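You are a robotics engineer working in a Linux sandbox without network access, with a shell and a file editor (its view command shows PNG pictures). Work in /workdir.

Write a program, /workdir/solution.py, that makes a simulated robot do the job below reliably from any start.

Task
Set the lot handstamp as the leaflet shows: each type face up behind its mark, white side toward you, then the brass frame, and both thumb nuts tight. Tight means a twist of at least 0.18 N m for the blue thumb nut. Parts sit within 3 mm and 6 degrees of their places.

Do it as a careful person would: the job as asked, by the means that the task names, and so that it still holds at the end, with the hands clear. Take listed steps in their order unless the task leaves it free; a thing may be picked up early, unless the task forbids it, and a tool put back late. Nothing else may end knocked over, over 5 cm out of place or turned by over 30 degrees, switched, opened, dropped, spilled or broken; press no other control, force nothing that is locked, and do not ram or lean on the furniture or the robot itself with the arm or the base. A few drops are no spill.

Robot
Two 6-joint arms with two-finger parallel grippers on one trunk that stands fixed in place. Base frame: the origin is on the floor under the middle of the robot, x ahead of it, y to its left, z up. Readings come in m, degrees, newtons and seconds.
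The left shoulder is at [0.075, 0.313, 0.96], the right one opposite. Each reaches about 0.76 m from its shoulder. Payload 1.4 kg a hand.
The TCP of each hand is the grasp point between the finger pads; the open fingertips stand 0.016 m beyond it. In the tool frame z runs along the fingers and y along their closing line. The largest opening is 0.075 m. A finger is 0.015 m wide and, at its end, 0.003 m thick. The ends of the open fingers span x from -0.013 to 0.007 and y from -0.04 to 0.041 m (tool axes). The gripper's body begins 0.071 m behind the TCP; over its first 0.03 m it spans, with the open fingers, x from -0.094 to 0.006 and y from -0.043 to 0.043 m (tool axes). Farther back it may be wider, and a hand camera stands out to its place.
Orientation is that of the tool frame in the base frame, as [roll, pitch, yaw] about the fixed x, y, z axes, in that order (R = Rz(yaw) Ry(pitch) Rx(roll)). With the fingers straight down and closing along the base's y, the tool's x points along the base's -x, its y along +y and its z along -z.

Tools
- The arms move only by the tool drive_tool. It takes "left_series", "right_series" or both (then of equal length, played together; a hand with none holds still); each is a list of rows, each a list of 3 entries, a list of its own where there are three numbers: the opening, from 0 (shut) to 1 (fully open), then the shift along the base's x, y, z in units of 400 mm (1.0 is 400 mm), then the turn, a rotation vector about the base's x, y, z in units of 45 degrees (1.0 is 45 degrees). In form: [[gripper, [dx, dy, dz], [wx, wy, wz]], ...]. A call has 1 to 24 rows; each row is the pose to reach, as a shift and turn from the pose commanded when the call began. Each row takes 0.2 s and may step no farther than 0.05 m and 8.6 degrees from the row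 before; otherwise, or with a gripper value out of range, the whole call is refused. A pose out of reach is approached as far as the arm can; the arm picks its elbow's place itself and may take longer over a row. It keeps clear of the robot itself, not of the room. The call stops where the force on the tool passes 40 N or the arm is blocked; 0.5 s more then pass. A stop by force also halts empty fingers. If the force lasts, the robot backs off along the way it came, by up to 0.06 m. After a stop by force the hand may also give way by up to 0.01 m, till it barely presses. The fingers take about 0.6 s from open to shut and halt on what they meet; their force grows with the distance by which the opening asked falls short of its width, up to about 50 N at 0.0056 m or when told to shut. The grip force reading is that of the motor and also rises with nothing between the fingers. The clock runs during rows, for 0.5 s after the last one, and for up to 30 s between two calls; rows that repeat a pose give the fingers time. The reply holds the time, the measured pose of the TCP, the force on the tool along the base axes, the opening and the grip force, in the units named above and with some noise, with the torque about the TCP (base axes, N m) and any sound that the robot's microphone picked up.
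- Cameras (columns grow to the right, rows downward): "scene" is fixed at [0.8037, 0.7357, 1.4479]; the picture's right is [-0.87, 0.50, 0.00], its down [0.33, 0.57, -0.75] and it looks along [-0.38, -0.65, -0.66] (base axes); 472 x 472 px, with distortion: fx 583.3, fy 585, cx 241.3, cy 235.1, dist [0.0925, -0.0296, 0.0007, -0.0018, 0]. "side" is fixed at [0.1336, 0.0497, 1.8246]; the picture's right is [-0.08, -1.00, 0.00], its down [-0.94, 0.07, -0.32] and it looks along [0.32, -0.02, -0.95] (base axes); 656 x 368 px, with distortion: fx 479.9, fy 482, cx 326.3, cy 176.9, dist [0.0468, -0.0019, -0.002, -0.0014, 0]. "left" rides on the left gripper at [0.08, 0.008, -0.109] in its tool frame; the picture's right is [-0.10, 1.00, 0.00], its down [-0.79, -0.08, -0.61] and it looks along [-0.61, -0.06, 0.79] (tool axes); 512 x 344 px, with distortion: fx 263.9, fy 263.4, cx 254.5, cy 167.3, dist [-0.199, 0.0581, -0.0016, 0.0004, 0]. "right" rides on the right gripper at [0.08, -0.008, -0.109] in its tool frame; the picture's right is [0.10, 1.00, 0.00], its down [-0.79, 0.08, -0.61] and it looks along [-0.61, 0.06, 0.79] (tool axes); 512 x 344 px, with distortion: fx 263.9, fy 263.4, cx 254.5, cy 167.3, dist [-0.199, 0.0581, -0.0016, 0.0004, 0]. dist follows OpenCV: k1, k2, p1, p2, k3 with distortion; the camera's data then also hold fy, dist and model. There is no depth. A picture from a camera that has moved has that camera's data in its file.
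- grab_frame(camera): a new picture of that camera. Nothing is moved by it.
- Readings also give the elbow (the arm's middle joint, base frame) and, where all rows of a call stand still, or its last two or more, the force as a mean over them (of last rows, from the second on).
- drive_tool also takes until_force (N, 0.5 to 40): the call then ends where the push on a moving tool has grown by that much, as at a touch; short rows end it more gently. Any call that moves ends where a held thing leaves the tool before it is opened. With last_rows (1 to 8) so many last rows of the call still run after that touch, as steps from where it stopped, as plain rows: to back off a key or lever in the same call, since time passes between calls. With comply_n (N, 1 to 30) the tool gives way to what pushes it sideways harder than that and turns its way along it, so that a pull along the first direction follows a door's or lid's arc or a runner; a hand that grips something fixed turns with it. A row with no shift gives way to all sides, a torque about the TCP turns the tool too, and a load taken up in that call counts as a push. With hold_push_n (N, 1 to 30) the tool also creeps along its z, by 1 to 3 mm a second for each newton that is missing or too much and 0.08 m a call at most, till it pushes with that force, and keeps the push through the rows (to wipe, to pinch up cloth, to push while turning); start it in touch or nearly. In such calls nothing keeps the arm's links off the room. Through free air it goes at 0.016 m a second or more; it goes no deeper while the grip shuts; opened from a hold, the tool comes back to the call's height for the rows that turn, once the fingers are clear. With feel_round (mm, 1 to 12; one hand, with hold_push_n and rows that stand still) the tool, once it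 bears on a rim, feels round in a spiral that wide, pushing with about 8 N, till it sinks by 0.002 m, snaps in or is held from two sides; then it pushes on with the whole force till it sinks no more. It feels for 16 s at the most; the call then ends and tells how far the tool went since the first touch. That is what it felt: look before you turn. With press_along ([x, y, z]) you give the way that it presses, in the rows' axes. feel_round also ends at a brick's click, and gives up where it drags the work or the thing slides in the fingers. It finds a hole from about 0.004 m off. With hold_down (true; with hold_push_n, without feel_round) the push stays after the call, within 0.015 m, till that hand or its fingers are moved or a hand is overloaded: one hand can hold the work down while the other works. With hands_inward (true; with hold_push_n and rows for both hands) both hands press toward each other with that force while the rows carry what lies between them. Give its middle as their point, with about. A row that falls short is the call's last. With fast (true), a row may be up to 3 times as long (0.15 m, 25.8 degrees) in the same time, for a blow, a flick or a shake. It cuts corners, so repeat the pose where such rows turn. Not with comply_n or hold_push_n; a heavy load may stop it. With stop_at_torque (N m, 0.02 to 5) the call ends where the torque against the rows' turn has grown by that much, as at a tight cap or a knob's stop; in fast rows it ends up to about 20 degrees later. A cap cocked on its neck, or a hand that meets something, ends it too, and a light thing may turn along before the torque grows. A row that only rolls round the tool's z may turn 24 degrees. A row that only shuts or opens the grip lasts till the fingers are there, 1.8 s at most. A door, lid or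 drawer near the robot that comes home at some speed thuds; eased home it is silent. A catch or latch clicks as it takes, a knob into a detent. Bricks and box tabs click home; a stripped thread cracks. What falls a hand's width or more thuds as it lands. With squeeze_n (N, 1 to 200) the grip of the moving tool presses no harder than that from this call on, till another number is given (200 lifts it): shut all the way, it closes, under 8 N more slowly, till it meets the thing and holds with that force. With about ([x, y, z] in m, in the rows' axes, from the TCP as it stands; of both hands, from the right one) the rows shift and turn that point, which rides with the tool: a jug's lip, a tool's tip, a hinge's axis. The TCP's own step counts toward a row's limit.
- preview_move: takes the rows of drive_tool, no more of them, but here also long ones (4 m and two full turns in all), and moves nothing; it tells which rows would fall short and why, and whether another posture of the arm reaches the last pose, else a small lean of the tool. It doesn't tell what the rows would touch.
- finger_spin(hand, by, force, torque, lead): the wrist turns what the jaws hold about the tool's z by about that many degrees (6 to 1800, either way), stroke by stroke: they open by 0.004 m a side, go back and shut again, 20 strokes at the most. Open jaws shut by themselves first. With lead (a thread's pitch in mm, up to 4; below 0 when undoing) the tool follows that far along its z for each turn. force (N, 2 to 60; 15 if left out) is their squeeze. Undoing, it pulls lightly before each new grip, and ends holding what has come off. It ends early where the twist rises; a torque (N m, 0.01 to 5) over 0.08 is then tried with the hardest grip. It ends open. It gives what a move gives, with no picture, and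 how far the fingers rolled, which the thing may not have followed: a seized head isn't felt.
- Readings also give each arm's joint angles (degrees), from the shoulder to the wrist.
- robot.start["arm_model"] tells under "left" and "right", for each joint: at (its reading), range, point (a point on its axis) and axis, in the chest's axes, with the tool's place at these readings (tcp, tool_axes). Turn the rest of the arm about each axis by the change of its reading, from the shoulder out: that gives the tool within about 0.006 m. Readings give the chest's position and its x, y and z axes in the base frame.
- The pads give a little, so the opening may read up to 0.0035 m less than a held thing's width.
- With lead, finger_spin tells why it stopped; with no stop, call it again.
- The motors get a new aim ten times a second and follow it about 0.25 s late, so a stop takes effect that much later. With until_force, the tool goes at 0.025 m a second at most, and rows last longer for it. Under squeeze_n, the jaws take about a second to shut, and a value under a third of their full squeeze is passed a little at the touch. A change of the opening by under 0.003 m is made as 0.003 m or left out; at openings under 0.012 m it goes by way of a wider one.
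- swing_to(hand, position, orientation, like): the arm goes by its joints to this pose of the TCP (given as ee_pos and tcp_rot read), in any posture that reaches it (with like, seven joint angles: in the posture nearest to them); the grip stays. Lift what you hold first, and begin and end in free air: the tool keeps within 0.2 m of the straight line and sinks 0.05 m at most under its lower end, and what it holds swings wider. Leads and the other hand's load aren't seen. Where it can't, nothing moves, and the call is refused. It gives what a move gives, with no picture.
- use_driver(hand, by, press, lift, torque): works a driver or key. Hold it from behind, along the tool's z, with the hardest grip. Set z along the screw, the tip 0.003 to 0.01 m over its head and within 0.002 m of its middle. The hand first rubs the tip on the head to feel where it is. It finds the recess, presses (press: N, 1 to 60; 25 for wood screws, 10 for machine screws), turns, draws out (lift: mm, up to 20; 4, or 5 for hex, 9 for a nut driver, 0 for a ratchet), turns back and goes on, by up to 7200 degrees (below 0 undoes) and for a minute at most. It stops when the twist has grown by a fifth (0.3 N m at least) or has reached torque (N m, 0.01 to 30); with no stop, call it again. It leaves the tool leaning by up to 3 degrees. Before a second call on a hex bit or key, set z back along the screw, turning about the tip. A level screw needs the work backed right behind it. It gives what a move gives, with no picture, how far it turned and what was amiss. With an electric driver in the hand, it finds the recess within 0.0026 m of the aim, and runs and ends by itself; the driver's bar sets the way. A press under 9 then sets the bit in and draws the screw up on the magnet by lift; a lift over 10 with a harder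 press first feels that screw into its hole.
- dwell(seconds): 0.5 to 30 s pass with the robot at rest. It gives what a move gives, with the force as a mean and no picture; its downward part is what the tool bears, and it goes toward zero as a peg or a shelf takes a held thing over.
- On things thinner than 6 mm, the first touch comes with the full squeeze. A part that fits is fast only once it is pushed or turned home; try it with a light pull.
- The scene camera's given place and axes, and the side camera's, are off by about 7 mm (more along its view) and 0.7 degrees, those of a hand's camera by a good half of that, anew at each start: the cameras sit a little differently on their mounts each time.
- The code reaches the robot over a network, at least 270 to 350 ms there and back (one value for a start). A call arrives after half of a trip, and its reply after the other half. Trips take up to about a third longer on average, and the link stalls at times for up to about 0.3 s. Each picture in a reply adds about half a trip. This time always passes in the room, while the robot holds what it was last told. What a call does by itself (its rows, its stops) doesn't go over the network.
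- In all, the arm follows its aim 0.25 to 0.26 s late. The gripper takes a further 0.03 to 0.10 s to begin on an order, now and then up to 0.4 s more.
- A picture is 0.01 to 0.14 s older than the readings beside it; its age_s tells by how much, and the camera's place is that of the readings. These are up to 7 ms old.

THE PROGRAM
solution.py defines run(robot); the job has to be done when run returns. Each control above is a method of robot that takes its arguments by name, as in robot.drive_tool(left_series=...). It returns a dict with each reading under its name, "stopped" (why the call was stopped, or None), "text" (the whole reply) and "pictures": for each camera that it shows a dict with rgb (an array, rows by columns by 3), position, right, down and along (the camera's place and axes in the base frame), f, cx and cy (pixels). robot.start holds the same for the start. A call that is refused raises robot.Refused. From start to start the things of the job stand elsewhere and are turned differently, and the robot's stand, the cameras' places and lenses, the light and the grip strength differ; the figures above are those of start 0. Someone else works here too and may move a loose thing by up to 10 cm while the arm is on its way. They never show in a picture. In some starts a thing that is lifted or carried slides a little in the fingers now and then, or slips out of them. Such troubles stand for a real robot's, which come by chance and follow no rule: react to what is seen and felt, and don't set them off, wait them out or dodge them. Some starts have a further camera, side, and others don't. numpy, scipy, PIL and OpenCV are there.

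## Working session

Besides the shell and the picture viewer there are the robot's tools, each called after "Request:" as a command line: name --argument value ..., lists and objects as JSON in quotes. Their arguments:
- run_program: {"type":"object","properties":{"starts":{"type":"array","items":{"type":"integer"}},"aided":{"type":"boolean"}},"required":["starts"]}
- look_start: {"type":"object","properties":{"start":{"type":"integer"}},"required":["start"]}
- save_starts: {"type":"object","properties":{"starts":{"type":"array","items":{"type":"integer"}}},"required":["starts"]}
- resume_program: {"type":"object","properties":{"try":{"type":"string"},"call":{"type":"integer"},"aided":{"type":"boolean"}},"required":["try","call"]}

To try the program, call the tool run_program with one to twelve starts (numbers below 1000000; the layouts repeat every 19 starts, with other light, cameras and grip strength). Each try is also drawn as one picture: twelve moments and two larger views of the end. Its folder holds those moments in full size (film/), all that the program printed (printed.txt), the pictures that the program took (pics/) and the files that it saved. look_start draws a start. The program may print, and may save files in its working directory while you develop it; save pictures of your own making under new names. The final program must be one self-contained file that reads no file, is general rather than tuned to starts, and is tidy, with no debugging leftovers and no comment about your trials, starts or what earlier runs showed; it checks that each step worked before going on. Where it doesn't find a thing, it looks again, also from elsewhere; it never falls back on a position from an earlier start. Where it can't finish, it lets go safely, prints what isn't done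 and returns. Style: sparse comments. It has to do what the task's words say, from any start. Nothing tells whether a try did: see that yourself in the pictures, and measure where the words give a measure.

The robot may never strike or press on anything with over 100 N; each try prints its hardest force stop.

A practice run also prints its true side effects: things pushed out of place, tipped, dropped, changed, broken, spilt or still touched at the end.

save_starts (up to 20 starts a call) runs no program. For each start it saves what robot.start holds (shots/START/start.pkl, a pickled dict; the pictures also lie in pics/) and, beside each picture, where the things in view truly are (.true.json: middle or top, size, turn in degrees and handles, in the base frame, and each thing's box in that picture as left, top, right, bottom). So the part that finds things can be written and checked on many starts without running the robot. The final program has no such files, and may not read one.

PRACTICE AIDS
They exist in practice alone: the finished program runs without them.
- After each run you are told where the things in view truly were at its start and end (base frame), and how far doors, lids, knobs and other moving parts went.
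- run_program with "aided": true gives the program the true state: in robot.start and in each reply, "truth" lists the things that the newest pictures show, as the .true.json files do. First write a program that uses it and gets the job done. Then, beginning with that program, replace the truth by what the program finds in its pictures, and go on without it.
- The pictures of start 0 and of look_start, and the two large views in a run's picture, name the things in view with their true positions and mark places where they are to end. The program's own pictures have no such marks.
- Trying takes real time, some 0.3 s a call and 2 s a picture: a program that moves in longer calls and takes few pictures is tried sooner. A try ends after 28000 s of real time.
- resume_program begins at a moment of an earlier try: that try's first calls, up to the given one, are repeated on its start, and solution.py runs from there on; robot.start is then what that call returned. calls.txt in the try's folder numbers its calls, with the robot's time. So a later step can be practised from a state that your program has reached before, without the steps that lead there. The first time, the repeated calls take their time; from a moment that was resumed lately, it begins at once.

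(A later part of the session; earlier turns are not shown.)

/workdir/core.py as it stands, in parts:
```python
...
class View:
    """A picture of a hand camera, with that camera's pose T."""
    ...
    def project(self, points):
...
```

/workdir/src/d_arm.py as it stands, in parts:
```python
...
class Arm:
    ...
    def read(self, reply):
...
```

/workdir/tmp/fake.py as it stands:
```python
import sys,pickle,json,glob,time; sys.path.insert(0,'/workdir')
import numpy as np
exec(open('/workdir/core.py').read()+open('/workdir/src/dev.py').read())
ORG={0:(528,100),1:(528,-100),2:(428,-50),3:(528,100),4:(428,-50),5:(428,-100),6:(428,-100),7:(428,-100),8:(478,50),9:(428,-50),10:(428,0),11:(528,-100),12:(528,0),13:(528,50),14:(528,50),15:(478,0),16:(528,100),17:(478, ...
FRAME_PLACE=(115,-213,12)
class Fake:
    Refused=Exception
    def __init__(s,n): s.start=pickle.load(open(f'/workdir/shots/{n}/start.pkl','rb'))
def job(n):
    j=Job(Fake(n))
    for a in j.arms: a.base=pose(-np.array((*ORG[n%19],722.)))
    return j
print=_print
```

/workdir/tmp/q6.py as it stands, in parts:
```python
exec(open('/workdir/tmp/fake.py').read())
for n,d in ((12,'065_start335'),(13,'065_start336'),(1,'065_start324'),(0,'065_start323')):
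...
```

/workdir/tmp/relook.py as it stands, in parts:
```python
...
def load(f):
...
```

Request:
run_program --starts '[354,373,356,346,349,359,360,351]' --aided true

```text
start 354: the program ran to its end; ended at 1782 s after 783 calls; force stops 0; side effects: none; picture: runs/067_start354/film.png
truly, at the start (base frame, m): figure nine type middle [0.483, 0.305, 0.74], turned -90.0 degrees; figure two type middle [0.483, 0.217, 0.74], turned -90.0 degrees; letter l type middle [0.483, 0.173, 0.74], turned -90.0 degrees; figure three type middle [0.545, 0.261, 0.74], turned -90.0 degrees; figure seven type middle [0.545, 0.217, 0.74], turned -90.0 degrees; figure four type middle [0.545, 0.173, 0.74], turned -90.0 degrees; letter t type middle [0.483, -0.261, 0.74], turned -90.0 degrees; letter o type middle [0.483, -0.305, 0.74], turned -90.0 degrees; brass clamp frame middle [0.643, -0.213, 0.738], turned -90.0 degrees; blue thumb nut middle [0.553, -0.195, 0.728], turned -90.0 degrees; blue thumb nut middle [0.553, -0.265, 0.728], turned -90.0 degrees; packing carton front flap middle [0.57, 0.465, 0.87], turned to 6.0 degrees (shut -90.0, open 60.0); letter e type middle [0.483, 0.261, 0.74], turned -90.0 degrees; packing carton left flap middle [0.63, 0.55, 0.866], turned to 7.0 degrees (shut -90.0, open 60.0); packing carton right flap middle [0.63, 0.38, 0.866], turned to 5.0 degrees (shut -90.0, open 60.0); figure one type middle [0.483, -0.217, 0.74], turned -90.0 degrees
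truly, at the end (base frame, m): figure nine type middle [0.528, 0.035, 0.756], turned -90.0 degrees; figure two type middle [0.528, 0.021, 0.756], turned -90.0 degrees; letter l type middle [0.528, -0.05, 0.756], turned -91.0 degrees; figure three type middle [0.528, 0.049, 0.756], turned -90.0 degrees; figure seven type middle [0.528, 0.007, 0.756], turned -90.0 degrees; figure four type middle [0.528, -0.008, 0.756], turned -90.0 degrees; letter t type middle [0.528, -0.022, 0.756], turned -90.0 degrees; letter o type middle [0.528, -0.036, 0.756], turned -90.0 degrees; brass clamp frame middle [0.527, -0.001, 0.752], turned -90.0 degrees; blue thumb nut middle [0.529, 0.094, 0.762], turned -136.0 degrees; blue thumb nut middle [0.528, -0.094, 0.762], turned 13.0 degrees; packing carton front flap middle [0.57, 0.465, 0.87], turned to 6.0 degrees (shut -90.0, open 60.0); letter e type middle [0.483, 0.261, 0.74], turned -90.0 degrees; figure one type middle [0.483, -0.217, 0.74], turned -90.0 degrees; figure five type middle [0.545, 0.305, 0.74], turned -90.0 degrees; packing carton left flap middle [0.63, 0.55, 0.866], turned to 7.0 degrees (shut -90.0, open 60.0)
truly, parts that move: packing carton front flap turns from -90 (shut) to 60 (open) degrees: 6 at the start, 6 to 6 on the way, 6 at the end; packing carton left flap turns from -90 (shut) to 60 (open) degrees: 7 at the start, 7 to 7 on the way, 7 at the end; packing carton right flap turns from -90 (shut) to 60 (open) degrees: 5 at the start, 5 to 5 on the way, 5 at the end
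The handstamp is set.

start 373: the program ran to its end; ended at 1773 s after 739 calls; force stops 0; side effects: none; picture: runs/067_start373/film.png
truly, at the start (base frame, m): figure nine type middle [0.483, 0.305, 0.74], turned -90.0 degrees; figure two type middle [0.483, 0.217, 0.74], turned -90.0 degrees; letter l type middle [0.483, 0.173, 0.74], turned -90.0 degrees; figure three type middle [0.545, 0.261, 0.74], turned -90.0 degrees; figure seven type middle [0.545, 0.217, 0.74], turned -90.0 degrees; figure four type middle [0.545, 0.173, 0.74], turned -90.0 degrees; letter t type middle [0.483, -0.261, 0.74], turned -90.0 degrees; letter o type middle [0.483, -0.305, 0.74], turned -90.0 degrees; brass clamp frame middle [0.643, -0.213, 0.738], turned -90.0 degrees; blue thumb nut middle [0.553, -0.195, 0.728], turned -90.0 degrees; blue thumb nut middle [0.553, -0.265, 0.728], turned -90.0 degrees; packing carton front flap middle [0.57, 0.465, 0.87], turned to 6.0 degrees (shut -90.0, open 60.0); packing carton left flap middle [0.63, 0.55, 0.866], turned to 7.0 degrees (shut -90.0, open 60.0); packing carton right flap middle [0.63, 0.38, 0.866], turned to 5.0 degrees (shut -90.0, open 60.0); dispatch card middle [0.53, 0.7, 0.71], turned -87.0 degrees; packing carton middle [0.63, 0.465, 0.773], turned -90.0 degrees
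truly, at the end (base frame, m): figure nine type middle [0.528, 0.035, 0.756], turned -90.0 degrees; figure two type middle [0.528, 0.021, 0.756], turned -90.0 degrees; letter l type middle [0.528, -0.05, 0.756], turned -90.0 degrees; figure three type middle [0.528, 0.049, 0.756], turned -90.0 degrees; figure seven type middle [0.528, 0.007, 0.756], turned -91.0 degrees; figure four type middle [0.528, -0.007, 0.756], turned -90.0 degrees; letter t type middle [0.528, -0.021, 0.756], turned -90.0 degrees; letter o type middle [0.528, -0.035, 0.756], turned -90.0 degrees; brass clamp frame middle [0.527, -0.001, 0.752], turned -90.0 degrees; blue thumb nut middle [0.529, 0.094, 0.762], turned -133.0 degrees; blue thumb nut middle [0.528, -0.094, 0.762], turned -106.0 degrees; packing carton front flap middle [0.57, 0.465, 0.87], turned to 6.0 degrees (shut -90.0, open 60.0); letter e type middle [0.483, 0.261, 0.74], turned -90.0 degrees; figure one type middle [0.483, -0.217, 0.74], turned -90.0 degrees; packing carton left flap middle [0.63, 0.55, 0.866], turned to 7.0 degrees (shut -90.0, open 60.0); figure five type middle [0.545, 0.305, 0.74], turned -90.0 degrees
truly, parts that move: packing carton front flap turns from -90 (shut) to 60 (open) degrees: 6 at the start, 6 to 6 on the way, 6 at the end; packing carton left flap turns from -90 (shut) to 60 (open) degrees: 7 at the start, 7 to 7 on the way, 7 at the end; packing carton right flap turns from -90 (shut) to 60 (open) degrees: 5 at the start, 5 to 5 on the way, 5 at the end
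Trouble: stopped in row 4 (left hand): the held thing left the tool; the commanded pose is now the measured one
The handstamp is set.

start 356: the program ran to its end; ended at 1881 s after 895 calls; force stops 0; side effects: none; picture: runs/067_start356/film.png
truly, at the start (base frame, m): figure nine type middle [0.483, 0.355, 0.74], turned -90.0 degrees; figure two type middle [0.483, 0.267, 0.74], turned -90.0 degrees; letter l type middle [0.483, 0.223, 0.74], turned -90.0 degrees; figure three type middle [0.545, 0.311, 0.74], turned -90.0 degrees; figure seven type middle [0.545, 0.267, 0.74], turned -90.0 degrees; figure four type middle [0.545, 0.223, 0.74], turned -90.0 degrees; letter t type middle [0.483, -0.211, 0.74], turned -90.0 degrees; letter o type middle [0.483, -0.255, 0.74], turned -90.0 degrees; brass clamp frame middle [0.643, -0.163, 0.738], turned -90.0 degrees; blue thumb nut middle [0.573, -0.163, 0.728], turned -83.0 degrees; blue thumb nut middle [0.553, -0.215, 0.728], turned -90.0 degrees; packing carton front flap middle [0.57, 0.515, 0.87], turned to 6.0 degrees (shut -90.0, open 60.0); packing carton left flap middle [0.63, 0.6, 0.866], turned to 7.0 degrees (shut -90.0, open 60.0); packing carton right flap middle [0.63, 0.43, 0.866], turned to 5.0 degrees (shut -90.0, open 60.0); letter e type middle [0.483, 0.311, 0.74], turned -90.0 degrees; figure five type middle [0.545, 0.355, 0.74], turned -90.0 degrees
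truly, at the end (base frame, m): figure nine type middle [0.528, 0.085, 0.756], turned -90.0 degrees; figure two type middle [0.528, 0.071, 0.756], turned -90.0 degrees; letter l type middle [0.528, 0.001, 0.756], turned -90.0 degrees; figure three type middle [0.528, 0.099, 0.756], turned -90.0 degrees; figure seven type middle [0.528, 0.057, 0.756], turned -91.0 degrees; figure four type middle [0.528, 0.042, 0.756], turned -90.0 degrees; letter t type middle [0.528, 0.029, 0.756], turned -90.0 degrees; letter o type middle [0.528, 0.015, 0.756], turned -90.0 degrees; brass clamp frame middle [0.527, 0.051, 0.752], turned -90.0 degrees; blue thumb nut middle [0.529, 0.145, 0.762], turned 82.0 degrees; blue thumb nut middle [0.528, -0.043, 0.762], turned -108.0 degrees; packing carton front flap middle [0.57, 0.515, 0.87], turned to 6.0 degrees (shut -90.0, open 60.0); letter e type middle [0.483, 0.311, 0.74], turned -90.0 degrees; figure five type middle [0.545, 0.355, 0.74], turned -90.0 degrees; packing carton right flap middle [0.63, 0.43, 0.866], turned to 5.0 degrees (shut -90.0, open 60.0); packing carton left flap middle [0.63, 0.6, 0.866], turned to 7.0 degrees (shut -90.0, open 60.0)
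truly, parts that move: packing carton front flap turns from -90 (shut) to 60 (open) degrees: 6 at the start, 6 to 6 on the way, 6 at the end; packing carton left flap turns from -90 (shut) to 60 (open) degrees: 7 at the start, 7 to 7 on the way, 7 at the end; packing carton right flap turns from -90 (shut) to 60 (open) degrees: 5 at the start, 5 to 5 on the way, 5 at the end
Trouble: the nut is not where it was
The handstamp is set.

start 346: the program ran to its end; ended at 872 s after 341 calls; force stops 0; side effects: none; picture: runs/067_start346/film.png
truly, at the start (base frame, m): figure nine type middle [0.383, 0.255, 0.74], turned -90.0 degrees; figure two type middle [0.383, 0.167, 0.74], turned -90.0 degrees; letter l type middle [0.383, 0.123, 0.74], turned -90.0 degrees; figure three type middle [0.445, 0.211, 0.74], turned -90.0 degrees; figure seven type middle [0.445, 0.167, 0.74], turned -90.0 degrees; figure four type middle [0.451, 0.103, 0.74], turned 6.0 degrees; letter t type middle [0.383, -0.311, 0.74], turned -90.0 degrees; letter o type middle [0.383, -0.355, 0.74], turned -90.0 degrees; brass clamp frame middle [0.543, -0.263, 0.738], turned -90.0 degrees; blue thumb nut middle [0.453, -0.245, 0.728], turned -90.0 degrees; blue thumb nut middle [0.472, -0.317, 0.728], turned 123.0 degrees; packing carton front flap middle [0.47, 0.415, 0.87], turned to 6.0 degrees (shut -90.0, open 60.0); packing carton left flap middle [0.53, 0.5, 0.866], turned to 7.0 degrees (shut -90.0, open 60.0); packing carton right flap middle [0.53, 0.33, 0.866], turned to 5.0 degrees (shut -90.0, open 60.0); packing carton back flap middle [0.589, 0.415, 0.87], turned to 4.0 degrees (shut -90.0, open 60.0); packing carton middle [0.53, 0.415, 0.773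], turned -90.0 degrees
truly, at the end (base frame, m): figure nine type middle [0.262, -0.104, 0.717], turned -3.0 degrees; figure two type middle [0.429, -0.031, 0.756], turned -90.0 degrees; letter l type middle [0.429, -0.1, 0.756], turned -90.0 degrees; figure three type middle [0.445, 0.211, 0.74], turned -90.0 degrees; figure seven type middle [0.429, -0.045, 0.756], turned -90.0 degrees; figure four type middle [0.429, -0.059, 0.756], turned -90.0 degrees; letter t type middle [0.429, -0.073, 0.756], turned -90.0 degrees; letter o type middle [0.429, -0.086, 0.756], turned -90.0 degrees; brass clamp frame middle [0.543, -0.263, 0.738], turned -90.0 degrees; blue thumb nut middle [0.453, -0.245, 0.728], turned -90.0 degrees; blue thumb nut middle [0.472, -0.317, 0.728], turned 123.0 degrees; packing carton front flap middle [0.47, 0.415, 0.87], turned to 6.0 degrees (shut -90.0, open 60.0); packing carton left flap middle [0.53, 0.5, 0.866], turned to 7.0 degrees (shut -90.0, open 60.0); figure one type middle [0.383, -0.267, 0.74], turned -90.0 degrees; packing carton right flap middle [0.53, 0.33, 0.866], turned to 5.0 degrees (shut -90.0, open 60.0); dispatch card middle [0.43, 0.65, 0.71], turned -87.0 degrees
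truly, parts that move: packing carton front flap turns from -90 (shut) to 60 (open) degrees: 6 at the start, 6 to 6 on the way, 6 at the end; packing carton left flap turns from -90 (shut) to 60 (open) degrees: 7 at the start, 7 to 7 on the way, 7 at the end; packing carton right flap turns from -90 (shut) to 60 (open) degrees: 5 at the start, 5 to 5 on the way, 5 at the end; packing carton back flap turns from -90 (shut) to 60 (open) degrees: 4 at the start, 4 to 4 on the way, 4 at the end
Trouble: stopped in row 5 (right hand): the held thing left the tool; the commanded pose is now the measured one
Trouble: a pose was out of reach
Trouble: missed the type ?
Trouble: missed the type ?
Trouble: missed the type ?
Trouble: missed the type ?
Trouble: missed the type ?
Trouble: missed the type ?
Stopped: missed the type ?
Not done: type 9, type 3, the brass frame, a tight thumb nut, a tight thumb nut

start 349: the program ran to its end; ended at 1597 s after 837 calls; force stops 0; side effects: none; picture: runs/067_start349/film.png
truly, at the start (base frame, m): figure nine type middle [0.383, 0.205, 0.74], turned -90.0 degrees; figure two type middle [0.383, 0.117, 0.74], turned -90.0 degrees; letter l type middle [0.383, 0.073, 0.74], turned -90.0 degrees; figure three type middle [0.445, 0.161, 0.74], turned -90.0 degrees; figure seven type middle [0.445, 0.117, 0.74], turned -90.0 degrees; figure four type middle [0.445, 0.073, 0.74], turned -90.0 degrees; letter t type middle [0.383, -0.361, 0.74], turned -90.0 degrees; letter o type middle [0.383, -0.405, 0.74], turned -90.0 degrees; brass clamp frame middle [0.543, -0.313, 0.738], turned -90.0 degrees; blue thumb nut middle [0.441, -0.283, 0.728], turned 105.0 degrees; blue thumb nut middle [0.453, -0.365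, 0.728], turned -90.0 degrees; packing carton front flap middle [0.47, 0.365, 0.87], turned to 6.0 degrees (shut -90.0, open 60.0); packing carton left flap middle [0.53, 0.45, 0.866], turned to 7.0 degrees (shut -90.0, open 60.0); packing carton right flap middle [0.53, 0.28, 0.866], turned to 5.0 degrees (shut -90.0, open 60.0); letter f type middle [0.383, -0.273, 0.74], turned -90.0 degrees; figure one type middle [0.383, -0.317, 0.74], turned -90.0 degrees
truly, at the end (base frame, m): figure nine type middle [0.427, -0.065, 0.756], turned -90.0 degrees; figure two type middle [0.427, -0.079, 0.756], turned -90.0 degrees; letter l type middle [0.427, -0.149, 0.756], turned -90.0 degrees; figure three type middle [0.428, -0.051, 0.756], turned -90.0 degrees; figure seven type middle [0.427, -0.093, 0.756], turned -90.0 degrees; figure four type middle [0.427, -0.107, 0.756], turned -90.0 degrees; letter t type middle [0.427, -0.121, 0.756], turned -90.0 degrees; letter o type middle [0.427, -0.135, 0.756], turned -90.0 degrees; brass clamp frame middle [0.427, -0.099, 0.752], turned -90.0 degrees; blue thumb nut middle [0.428, -0.005, 0.762], turned 149.0 degrees; blue thumb nut middle [0.427, -0.193, 0.762], turned -85.0 degrees; packing carton front flap middle [0.47, 0.365, 0.87], turned to 6.0 degrees (shut -90.0, open 60.0); figure one type middle [0.382, -0.317, 0.74], turned -90.0 degrees; packing carton left flap middle [0.53, 0.45, 0.866], turned to 7.0 degrees (shut -90.0, open 60.0); letter f type middle [0.382, -0.273, 0.74], turned -90.0 degrees; dispatch card middle [0.43, 0.6, 0.71], turned -87.0 degrees
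truly, parts that move: packing carton front flap turns from -90 (shut) to 60 (open) degrees: 6 at the start, 6 to 6 on the way, 6 at the end; packing carton left flap turns from -90 (shut) to 60 (open) degrees: 7 at the start, 7 to 7 on the way, 7 at the end; packing carton right flap turns from -90 (shut) to 60 (open) degrees: 5 at the start, 5 to 5 on the way, 5 at the end; packing carton back flap turns from -90 (shut) to 60 (open) degrees: 4 at the start, 4 to 4 on the way, 4 at the end
The handstamp is set.

start 359: the program ran to its end; ended at 1462 s after 699 calls; force stops 0; side effects: none; picture: runs/067_start359/film.png
truly, at the start (base frame, m): figure nine type middle [0.433, 0.355, 0.74], turned -90.0 degrees; figure two type middle [0.433, 0.267, 0.74], turned -90.0 degrees; letter l type middle [0.433, 0.223, 0.74], turned -90.0 degrees; figure three type middle [0.495, 0.311, 0.74], turned -90.0 degrees; figure seven type middle [0.495, 0.267, 0.74], turned -90.0 degrees; figure four type middle [0.495, 0.223, 0.74], turned -90.0 degrees; letter t type middle [0.433, -0.211, 0.74], turned -90.0 degrees; letter o type middle [0.433, -0.255, 0.74], turned -90.0 degrees; brass clamp frame middle [0.593, -0.163, 0.738], turned -90.0 degrees; blue thumb nut middle [0.503, -0.145, 0.728], turned -90.0 degrees; blue thumb nut middle [0.503, -0.215, 0.728], turned -90.0 degrees; packing carton front flap middle [0.52, 0.515, 0.87], turned to 6.0 degrees (shut -90.0, open 60.0); letter e type middle [0.433, 0.311, 0.74], turned -90.0 degrees; packing carton right flap middle [0.58, 0.43, 0.866], turned to 5.0 degrees (shut -90.0, open 60.0); figure five type middle [0.495, 0.355, 0.74], turned -90.0 degrees; packing carton left flap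 middle [0.58, 0.6, 0.866], turned to 7.0 degrees (shut -90.0, open 60.0)
truly, at the end (base frame, m): figure nine type middle [0.478, 0.086, 0.756], turned -90.0 degrees; figure two type middle [0.478, 0.072, 0.756], turned -90.0 degrees; letter l type middle [0.477, 0.002, 0.756], turned -89.0 degrees; figure three type middle [0.478, 0.1, 0.756], turned -90.0 degrees; figure seven type middle [0.478, 0.058, 0.756], turned -90.0 degrees; figure four type middle [0.478, 0.043, 0.756], turned -89.0 degrees; letter t type middle [0.478, 0.029, 0.756], turned -89.0 degrees; letter o type middle [0.477, 0.015, 0.756], turned -89.0 degrees; brass clamp frame middle [0.477, 0.05, 0.752], turned -90.0 degrees; blue thumb nut middle [0.479, 0.145, 0.762], turned -164.0 degrees; blue thumb nut middle [0.477, -0.043, 0.762], turned 129.0 degrees; packing carton front flap middle [0.52, 0.515, 0.87], turned to 6.0 degrees (shut -90.0, open 60.0); letter e type middle [0.433, 0.311, 0.74], turned -90.0 degrees; figure five type middle [0.495, 0.355, 0.74], turned -90.0 degrees; packing carton right flap middle [0.58, 0.43, 0.866], turned to 5.0 degrees (shut -90.0, open 60.0); packing carton left flap middle [0.58, 0.6, 0.866], turned to 7.0 degrees (shut -90.0, open 60.0)
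truly, parts that move: packing carton front flap turns from -90 (shut) to 60 (open) degrees: 6 at the start, 6 to 6 on the way, 6 at the end; packing carton right flap turns from -90 (shut) to 60 (open) degrees: 5 at the start, 5 to 5 on the way, 5 at the end; packing carton left flap turns from -90 (shut) to 60 (open) degrees: 7 at the start, 7 to 7 on the way, 7 at the end
The handstamp is set.

start 360: the program ran to its end; ended at 1532 s after 704 calls; force stops 0; side effects: none; picture: runs/067_start360/film.png
truly, at the start (base frame, m): figure nine type middle [0.433, 0.355, 0.74], turned -90.0 degrees; figure two type middle [0.433, 0.267, 0.74], turned -90.0 degrees; letter l type middle [0.433, 0.223, 0.74], turned -90.0 degrees; figure three type middle [0.495, 0.311, 0.74], turned -90.0 degrees; figure seven type middle [0.495, 0.267, 0.74], turned -90.0 degrees; figure four type middle [0.495, 0.223, 0.74], turned -90.0 degrees; letter t type middle [0.433, -0.211, 0.74], turned -90.0 degrees; letter o type middle [0.433, -0.255, 0.74], turned -90.0 degrees; brass clamp frame middle [0.593, -0.163, 0.738], turned -90.0 degrees; blue thumb nut middle [0.503, -0.145, 0.728], turned -90.0 degrees; blue thumb nut middle [0.503, -0.215, 0.728], turned -90.0 degrees; packing carton front flap middle [0.52, 0.515, 0.87], turned to 6.0 degrees (shut -90.0, open 60.0); letter e type middle [0.433, 0.311, 0.74], turned -90.0 degrees; packing carton right flap middle [0.58, 0.43, 0.866], turned to 5.0 degrees (shut -90.0, open 60.0); packing carton left flap middle [0.58, 0.6, 0.866], turned to 7.0 degrees (shut -90.0, open 60.0); figure five type middle [0.495, 0.355, 0.74], turned -90.0 degrees
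truly, at the end (base frame, m): figure nine type middle [0.478, 0.086, 0.756], turned -90.0 degrees; figure two type middle [0.478, 0.072, 0.756], turned -90.0 degrees; letter l type middle [0.477, 0.001, 0.756], turned -90.0 degrees; figure three type middle [0.478, 0.1, 0.756], turned -90.0 degrees; figure seven type middle [0.478, 0.058, 0.756], turned -90.0 degrees; figure four type middle [0.477, 0.043, 0.756], turned -90.0 degrees; letter t type middle [0.477, 0.029, 0.756], turned -90.0 degrees; letter o type middle [0.477, 0.015, 0.756], turned -90.0 degrees; brass clamp frame middle [0.477, 0.05, 0.752], turned -90.0 degrees; blue thumb nut middle [0.478, 0.145, 0.762], turned -120.0 degrees; blue thumb nut middle [0.477, -0.043, 0.762], turned -135.0 degrees; packing carton front flap middle [0.52, 0.515, 0.87], turned to 6.0 degrees (shut -90.0, open 60.0); letter e type middle [0.433, 0.311, 0.74], turned -90.0 degrees; figure five type middle [0.495, 0.355, 0.74], turned -90.0 degrees; packing carton right flap middle [0.58, 0.43, 0.866], turned to 5.0 degrees (shut -90.0, open 60.0); packing carton left flap middle [0.58, 0.6, 0.866], turned to 7.0 degrees (shut -90.0, open 60.0)
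truly, parts that move: packing carton front flap turns from -90 (shut) to 60 (open) degrees: 6 at the start, 6 to 6 on the way, 6 at the end; packing carton right flap turns from -90 (shut) to 60 (open) degrees: 5 at the start, 5 to 5 on the way, 5 at the end; packing carton left flap turns from -90 (shut) to 60 (open) degrees: 7 at the start, 7 to 7 on the way, 7 at the end
The handstamp is set.

start 351: the program ran to its end; ended at 1686 s after 833 calls; force stops 0; side effects: none; picture: runs/067_start351/film.png
truly, at the start (base frame, m): figure nine type middle [0.383, 0.255, 0.74], turned -90.0 degrees; figure two type middle [0.383, 0.167, 0.74], turned -90.0 degrees; letter l type middle [0.383, 0.123, 0.74], turned -90.0 degrees; figure three type middle [0.445, 0.211, 0.74], turned -90.0 degrees; figure seven type middle [0.445, 0.167, 0.74], turned -90.0 degrees; figure four type middle [0.445, 0.123, 0.74], turned -90.0 degrees; letter t type middle [0.383, -0.311, 0.74], turned -90.0 degrees; letter o type middle [0.383, -0.355, 0.74], turned -90.0 degrees; brass clamp frame middle [0.543, -0.263, 0.738], turned -90.0 degrees; blue thumb nut middle [0.466, -0.232, 0.728], turned -134.0 degrees; blue thumb nut middle [0.453, -0.315, 0.728], turned -90.0 degrees; packing carton front flap middle [0.47, 0.415, 0.87], turned to 6.0 degrees (shut -90.0, open 60.0); packing carton left flap middle [0.53, 0.5, 0.866], turned to 7.0 degrees (shut -90.0, open 60.0); packing carton right flap middle [0.53, 0.33, 0.866], turned to 5.0 degrees (shut -90.0, open 60.0); packing carton back flap middle [0.589, 0.415, 0.87], turned to 4.0 degrees (shut -90.0, open 60.0); packing carton middle [0.53, 0.415, 0.773], turned -90.0 degrees
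truly, at the end (base frame, m): figure nine type middle [0.427, -0.015, 0.756], turned -91.0 degrees; figure two type middle [0.427, -0.029, 0.756], turned -91.0 degrees; letter l type middle [0.427, -0.099, 0.756], turned -90.0 degrees; figure three type middle [0.428, -0.001, 0.756], turned -91.0 degrees; figure seven type middle [0.427, -0.043, 0.756], turned -90.0 degrees; figure four type middle [0.427, -0.058, 0.756], turned -90.0 degrees; letter t type middle [0.427, -0.071, 0.756], turned -90.0 degrees; letter o type middle [0.427, -0.085, 0.756], turned -90.0 degrees; brass clamp frame middle [0.427, -0.049, 0.752], turned -90.0 degrees; blue thumb nut middle [0.428, 0.045, 0.762], turned -130.0 degrees; blue thumb nut middle [0.427, -0.143, 0.762], turned -158.0 degrees; packing carton front flap middle [0.47, 0.415, 0.87], turned to 6.0 degrees (shut -90.0, open 60.0); packing carton left flap middle [0.53, 0.5, 0.866], turned to 7.0 degrees (shut -90.0, open 60.0); figure one type middle [0.382, -0.267, 0.74], turned -90.0 degrees; letter f type middle [0.382, -0.223, 0.74], turned -90.0 degrees; packing carton right flap middle [0.53, 0.33, 0.866], turned to 5.0 degrees (shut -90.0, open 60.0)
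truly, parts that move: packing carton front flap turns from -90 (shut) to 60 (open) degrees: 6 at the start, 6 to 6 on the way, 6 at the end; packing carton left flap turns from -90 (shut) to 60 (open) degrees: 7 at the start, 7 to 7 on the way, 7 at the end; packing carton right flap turns from -90 (shut) to 60 (open) degrees: 5 at the start, 5 to 5 on the way, 5 at the end; packing carton back flap turns from -90 (shut) to 60 (open) degrees: 4 at the start, 4 to 4 on the way, 4 at the end
The handstamp is set.
```

```bash
cd /workdir; awk '/left the tool/{p=1} p' runs/067_start346/trace.txt | cut -c1-190 | head -100; grep -n -B8 "left the tool" runs/067_start346/trace.txt | head -12 | cut -c1-200
```

```text
   STOP stopped in row 5 (right hand): the held thing left the tool; the commanded pose is now the measured one
>> Trouble: stopped in row 5 (right hand): the held thing left the tool; the commanded pose is now the measured one
  clear_hand
     send 3 [-93.3 4.5 80.9 | -4.8 -5.7 -42.0] F[-0.4, 0.7, -0.4] M[-0.02, 0.0, 0.01] o0.0 f10
     send 4 [-94.5 2.5 120.3 | -5.2 -5.5 -42.0] F[-0.8, 0.5, -1.0] M[-0.03, -0.05, -0.02] o12.0 f0
  check_line
  view_from [  0.4 -15.4  46.8] 50
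    k076 r t419 0.88 [0.5 0.5 -0.0 | -0.0 -0.3 0.3] block:86/424  
  offset type L[0.3 -49.8 15.9 | 0.0 0.0 0.1] -> -0.0
  offset type O[0.2 -36.0 16.0 | 0.0 0.0 0.1] -> -0.4
  offset type T[0.2 -22.2 16.0 | 0.0 0.0 0.1] -> -0.8
  offset type 4[0.2 -8.8 16.0 | 0.0 0.0 0.1] -> -1.6
  offset type 7[0.1 5.4 16.0 | 0.0 0.0 0.1] -> -1.6
  offset type 2[0.1 19.2 16.0 | 0.0 0.0 0.1] -> -2.0
  view_from [-95.5   5.7  15. ] 90
    k077 r t423 0.80 [0.2 -1.5 -0.7 | -0.0 0.1 -0.3] block:90/279  
   stock +type ?[-97.3 -12.6 -5.1 | 64.2 -76.7 -76.7]
  view_from [-115.7   -9.3   -5.1] 55 None -10.1 0
    k078 r t430 0.73 [-0.9 0.2 0.0 | -0.0 0.1 0.1] block:85/187 ?:0/47  
   stock -type ?[-97.3 -12.6 -5.1 | 64.2 -76.7 -76.7]
  view_from [-120    0   15] 90
    k079 r t440 0.79 [0.7 -0.5 0.0 | 0.0 -0.0 -0.2] block:82/252  
   stock +type ?[-197.6 -55.1 -5.1 | -67.3 72.3 -72.3]
  view_from [-179.   -56.4   -5.1] 55 None 85.9 0
    k080 r t452 0.77 [-0.1 -0.5 -0.1 | -0.2 -0.0 0.2] block:88/154 ?:4/45  
   stock -type ?[-197.6 -55.1 -5.1 | -67.3 72.3 -72.3] +type ?[-150.2 -58.9 -4.6 | 66.6 -73.0 -70.6]
  view_from [-168.9  -57.7   -4.8] 55 None 176.3 4
    k081 r t468 0.72 [-0.0 0.3 0.4 | 0.1 0.1 0.1] ?:80/58  
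   stock -type ?[-150.7 -59.2 -4.9 | 69.2 -72.2 -72.8] +type ?[-150.5 -58.9 -5.5 | 68.1 -72.0 -71.5]!
  pick right type ?[-150.5 -58.9 -5.5 | 68.1 -72.0 -71.5] y90 t95 c9.0
    k082 r t498 0.74 [0.1 -1.2 0.3 | -0.2 0.2 -0.4] ?:69/59  
    k083 r t500 0.71 [0.0 -0.4 0.1 | -0.1 0.1 0.0] ?:70/65  
     settle 1.2 [2.0 1.7 -4.7 | 0.3 -0.1 0.2] F[0.7, -0.1, -0.7] M[0.0, -0.02, 0.0] o30.0 f0
>> Trouble: a pose was out of reach
  clear_hand
     send 4 [-171.2 -59.1 54.3 | -0.1 4.7 -4.2] F[-0.3, 0.6, -0.3] M[0.02, -0.01, 0.01] o30.0 f0
  check_line
  view_from [  0.2 -15.4  46.8] 50
    k084 r t510 0.86 [-0.4 3.0 -0.1 | 0.3 -0.4 0.1] block:87/425  
  offset type L[0.3 -49.8 16.0 | 0.0 0.0 0.1] -> -0.0
  offset type O[0.2 -36.0 16.0 | 0.0 0.0 0.1] -> -0.4
  offset type T[0.2 -22.2 16.0 | 0.0 0.0 0.1] -> -0.8
  offset type 4[0.2 -8.4 16.0 | 0.0 0.0 0.1] -> -1.2
  offset type 7[0.2 5.4 16.0 | 0.0 0.0 0.1] -> -1.6
  offset type 2[0.1 19.2 16.0 | 0.0 0.0 0.1] -> -2.0
  pick left type ?[-150.0 -58.8 -5.5 | 67.7 -72.5 -72.0] y90 t95 c9.0
    k085 l t541 0.62 [2.9 2.7 -0.5 | 0.3 -0.0 -0.1] block:78/20 ?:54/42  
    k086 l t544 0.58 [0.9 0.7 0.1 | 0.1 0.1 0.1] block:79/11 ?:54/48  
     send 2 [-171.3 -55.4 7.9 | 0.2 4.8 -4.1] F[-0.6, 1.2, -1.0] M[-0.01, 0.0, 0.06] o23.0 f16
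>> Trouble: missed the type ?
  clear_hand
     send 3 [-171.7 -53.6 46.7 | 0.5 5.0 -4.0] F[-0.5, -0.6, -0.4] M[0.0, -0.01, -0.03] o30.0 f0
  check_line
  view_from [  0.2 -15.3  46.7] 50
    k087 l t556 0.90 [-4.9 -4.6 1.0 | -0.3 -0.3 -0.3] block:92/292  
  offset type L[0.3 -49.8 16.0 | 0.0 0.0 0.1] -> 0.0
  offset type O[0.2 -36.0 16.0 | 0.0 0.0 0.1] -> -0.4
  offset type T[0.2 -22.2 16.0 | 0.0 0.0 0.1] -> -0.8
  offset type 4[0.2 -8.8 16.0 | 0.0 0.0 0.1] -> -1.6
  offset type 7[0.2 5.4 16.0 | 0.0 0.0 0.1] -> -1.6
  offset type 2[0.1 19.2 16.0 | 0.0 0.0 0.1] -> -2.0
  view_from [-95.5   5.7  15. ] 90
    k088 l t560 0.82 [1.0 0.7 -0.6 | 0.2 -0.1 0.3] block:85/279  
   stock +type ?[-161.9 -50.4 24.2 | 131.8 108.6 -28.1]
  view_from [-165.1  -55.9    6.6] 55 None 170.1 0
    k089 l t565 0.69 [1.5 1.0 -0.2 | 0.1 0.2 0.0] block:76/139 ?:4/57  
   stock -type ?[-161.9 -50.4 24.2 | 131.8 108.6 -28.1] +type ?[-151.1 -58.0 -5.1 | 67.1 -72.5 -72.5]
  view_from [-169.7  -56.6   -5.1] 55 None 85.6 4
    k090 l t580 0.83 [0.6 0.0 -0.2 | -0.1 0.0 0.2] block:93/113 ?:77/70  
   stock -type ?[-151.1 -57.7 -5.1 | 67.5 -71.9 -71.9] +type ?[-151.0 -58.1 -5.1 | -71.4 -65.8 66.0]!
  pick right type ?[-151.0 -58.1 -5.1 | -71.4 -65.8 66.0] y-90 t100 c9.0
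    k091 r t623 0.74 [1.4 -2.0 0.5 | -0.2 0.2 -0.2] ?:73/50  
    k092 r t626 0.61 [-0.5 -0.3 -1.1 | -0.0 0.2 -0.1] ?:52/51  
     send 2 [-166.5 -55.6 12.0 | 0.5 9.7 -3.9] F[1.2, 0.9, -0.4] M[-0.01, 0.01, 0.04] o23.0 f16
>> Trouble: missed the type ?
  clear_hand
     send 4 [-166.4 -56.4 52.0 | 0.4 10.0 -4.0] F[0.1, -0.1, -0.3] M[0.06, 0.01, -0.04] o30.0 f0
  check_line
  view_from [  0.2 -15.3  46.7] 50
    k093 r t639 0.88 [-0.2 3.0 1.1 | 0.4 -0.5 0.0] block:82/322  
  offset type L[0.3 -49.8 16.0 | 0.0 0.0 0.1] -> -0.0
  offset type O[0.2 -36.0 16.0 | 0.0 0.0 0.1] -> -0.4
  offset type T[0.2 -22.2 16.0 | 0.0 0.0 0.1] -> -0.8
  offset type 4[0.2 -8.8 16.0 | 0.0 0.0 0.1] -> -1.6
  offset type 7[0.2 5.4 16.0 | 0.0 0.0 0.1] -> -1.6
  offset type 2[0.1 19.2 16.0 | 0.0 0.0 0.1] -> -2.0
  view_from [-95.5   5.7  15. ] 90
    k094 r t643 0.80 [-0.0 0.9 1.2 | 0.1 0.1 0.1] block:85/274  
  view_from [-120    0   15] 90
    k095 r t648 0.81 [-0.9 0.8 0.2 | -0.0 -0.1 0.3] block:84/256  
   stock +type ?[-149.2 -55.6 -5.1 | 67.3 -72.3 -72.2]
  view_from [-167.9  -54.3   -5.1] 55 None -4.0 0
    k096 r t655 0.78 [-1.2 -0.8 0.6 | -0.1 0.3 0.1] block:84/134 ?:86/56  
   stock -type ?[-149.3 -55.7 -5.1 | 67.7 -71.6 -71.5] +type ?[-149.2 -55.7 -5.2 | 67.6 -72.1 -71.8]!
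  pick left type ?[-149.2 -55.7 -5.2 | 67.6 -72.1 -71.8] y90 t95 c9.0
    k097 l t696 0.70 [0.5 0.8 -0.0 | -0.0 0.2 -0.2] block:88/19 ?:54/52  
    k098 l t699 0.59 [0.7 0.4 0.1 | 0.0 0.1 0.0] block:47/10 ?:40/51  
     send 2 [-169.8 -53.3 8.6 | 0.5 4.9 -4.1] F[-1.5, 1.9, 1.9] M[-0.02, -0.04, -0.01] o23.0 f16
>> Trouble: missed the type ?
  clear_hand
138-    k070 l t374 0.82 [0.6 -0.2 -1.4 | -0.1 0.2 0.1] block:89/273 9:85/92 2:84/66 4:77/26 7:100/30 O:62/56 T:70/42 held [-56.4 -0.1 31.2 | -3.2 -0.9 -149.9]  TRUE[-0.3 -0.2 -0.9] y-0 t2/2
139-    k071 l t381 0.79 [1.2 1.0 -0.8 | -0.1 -0.1 0.1] block:92/246 9:69/75 2:91/46 4:100/15 7:100/15 T:100/23  
140-  pick right type 9[-54.9 0.9 -0.0 | -0.0 -0.0 -150.2] y90 t10 c1.2
141-    k072 r t395 0.86 [0.9 -0.3 0.7 | -0.3 -0.1 -0.4] block:93/393 9:76/92 2:67/95 4:67/41 7:91/59  
142-    k073 r t398 0.85 [0.4 -0.4 -0.1 | -0.2 -0.0 -0.0] block:95/344 9:69/110 2:72/102 L:67/36 4:89/11 7:78/63  
143-     send 2 [-52.9 -1.2 36.2 | -5.0 -9.2 -60.2] F[0.6, 1.6, 0.4] M[0.0, 0.0, 0.03] o15.4 f16
144-    k074 r t405 0.85 [-1.1 0.4 -0.6 | -0.2 0.1 0.1] block:91/293 9:80/74 2:81/115 L:100/1 4:100/3 7:79/64  
145-    k075 r t407 0.87 [0.4 1.2 1.5 | 0.2 -0.2 0.1] block:91/314 9:80/66 2:70/99 4:67/49 7:83/63 T:74/15 held [-54.6 0.9 44.9 | -0.2 0.0 -150.2]  TRUE[0.6 0.1 0.3] y0 t0/0
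146:   STOP stopped in row 5 (right hand): the held thing left the tool; the commanded pose is now the measured one
147:>> Trouble: stopped in row 5 (right hand): the held thing left the tool; the commanded pose is now the measured one
```

```bash
cd /workdir; python - <<'E'
import pickle,cv2,numpy as np,sys
exec(open('/workdir/tmp/fake.py').read())
ims=[]
for k in (81,82,83,86,90,92,96,98):
    d=pickle.load(open('runs/067_start346/k%03d.pkl'%k,'rb'))
    im=cv2.imread('runs/067_start346/k%03d.jpg'%k)
    v=View(dict(d['pic'],model='opencv'),d['T']); u=v.project(np.array([[-166,-54,-5.]]))[0]
    H,W=im.shape[:2]; cx,cy=int(W-2*u[0]),int(H-2*u[1])
    p=cv2.copyMakeBorder(im,200,200,200,200,0)[cy+200-100:cy+200+100,cx+200-100:cx+200+100]
    p=cv2.resize(p,None,fx=1.5,fy=1.5); cv2.putText(p,str(k),(3,14),0,.5,(0,255,255)); ims.append(p)
cv2.imwrite('tmp/m.png',np.vstack([np.hstack(ims[:4]),np.hstack(ims[4:])]))
E
grep -n "def make_type" -A22 src/b_model.py; sed -n '/^# For seeking a fallen/,/^# A finger/p' src/b_model.py
```

```text
206:def make_type(glyph, T):
207-    foot = box(12, 6.9, (0, 9), 'type')
208-    looks = [foot, box(8, 6.9, (9, TYPE_TOP), 'type'), box((-8.15, -8), 6.1, (17.7, 32.4), 'label')]
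209-    if glyph not in GLYPHS:
210-        looks.append(box(7, 5.4, (TYPE_TOP, 35.3)))
211-    for stroke in GLYPHS.get(glyph, []):
212-        for (y0, x0), (y1, x1) in zip(stroke, stroke[1:]):
213-            looks.append(box((-0.7, np.hypot(x1 - x0, y1 - y0) + 0.7), 0.9, (TYPE_TOP, 35.3), 'red',
214-                             yawed((x0, y0, 0), np.arctan2(y1 - y0, x1 - x0) / DEG)))
215-    solid = [foot, box(8, 6.9, (9, TYPE_TOP)), box(7, 5.4, (TYPE_TOP, 35.5))]
216-    doubt = spread((1.5, 1.5, 0.1), (0.2, 0.2, 3)) if T[2, 2] > 0.9 else spread((1.5, 1.5, 0.7), 3)
217-    return Body('type ' + glyph, 'type', looks, solid, T, doubt)
218-
219-
220-def make_frame(T):
221-    solid = []
222-    for s in (-1, 1):
223-        solid += [box((s * 9, s * 20), 110.4, (0, FRAME_THICK), 'brass'),
224-                  box(9, (s * 57.3, s * 110.4), (0, FRAME_THICK), 'brass')]
225-    if T[2, 2] < 0:
226-        T = T @ pose(FRAME_THICK * Z, turn(Y * np.pi))
227-    T = T @ yawed((0, 0, 0), 180 * (T[1, 1] < 0))
228-    doubt = spread((2, 2, 0.05), (0.1, 0.05, 1.5)) if T[2, 2] > 0.99999 else spread((2, 2, 0.1), (0.3, 2.5, 1.5))
# For seeking a fallen part: its maker, its telling material, the least patch of that, the point which such
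# a patch shows, the steps of the search, and groups of attitudes to begin from.
FALLEN = {
    'frame': (make_frame, BRASS, 400, 0 * Z, np.r_[4, 16, 4, 4 * DEG, 10 * DEG, 4 * DEG],
              [[pose(y * Y, turn(Y * roll * DEG)) for y in (-40, 0, 40)] for roll in (0, 30, 60, 90)]),
    'type': (functools.partial(make_type, '?'), UNSURE, 12, 20 * Z, np.r_[2.5, 2.5, 3, 7 * DEG, 7 * DEG, 7 * DEG],
             [[pose(axes=turn(Y * tilt * DEG)) @ yawed(z * Z, spin) for spin in (0, 90, 180, 270) for z in (-14, -6, 2)]
              for tilt in (0, 55, 95, 180)]),
    'nut': (make_nut, BLUE, 60, 9 * Z, np.r_[2, 2, 2, 8 * DEG, 8 * DEG, 0],
            [[pose(axes=turn(Y * tilt * DEG))] for tilt in (15, 55, 125, 165)]),
}

# A finger's outline in the tool frame: x, thickness outward from its pad, z.
```

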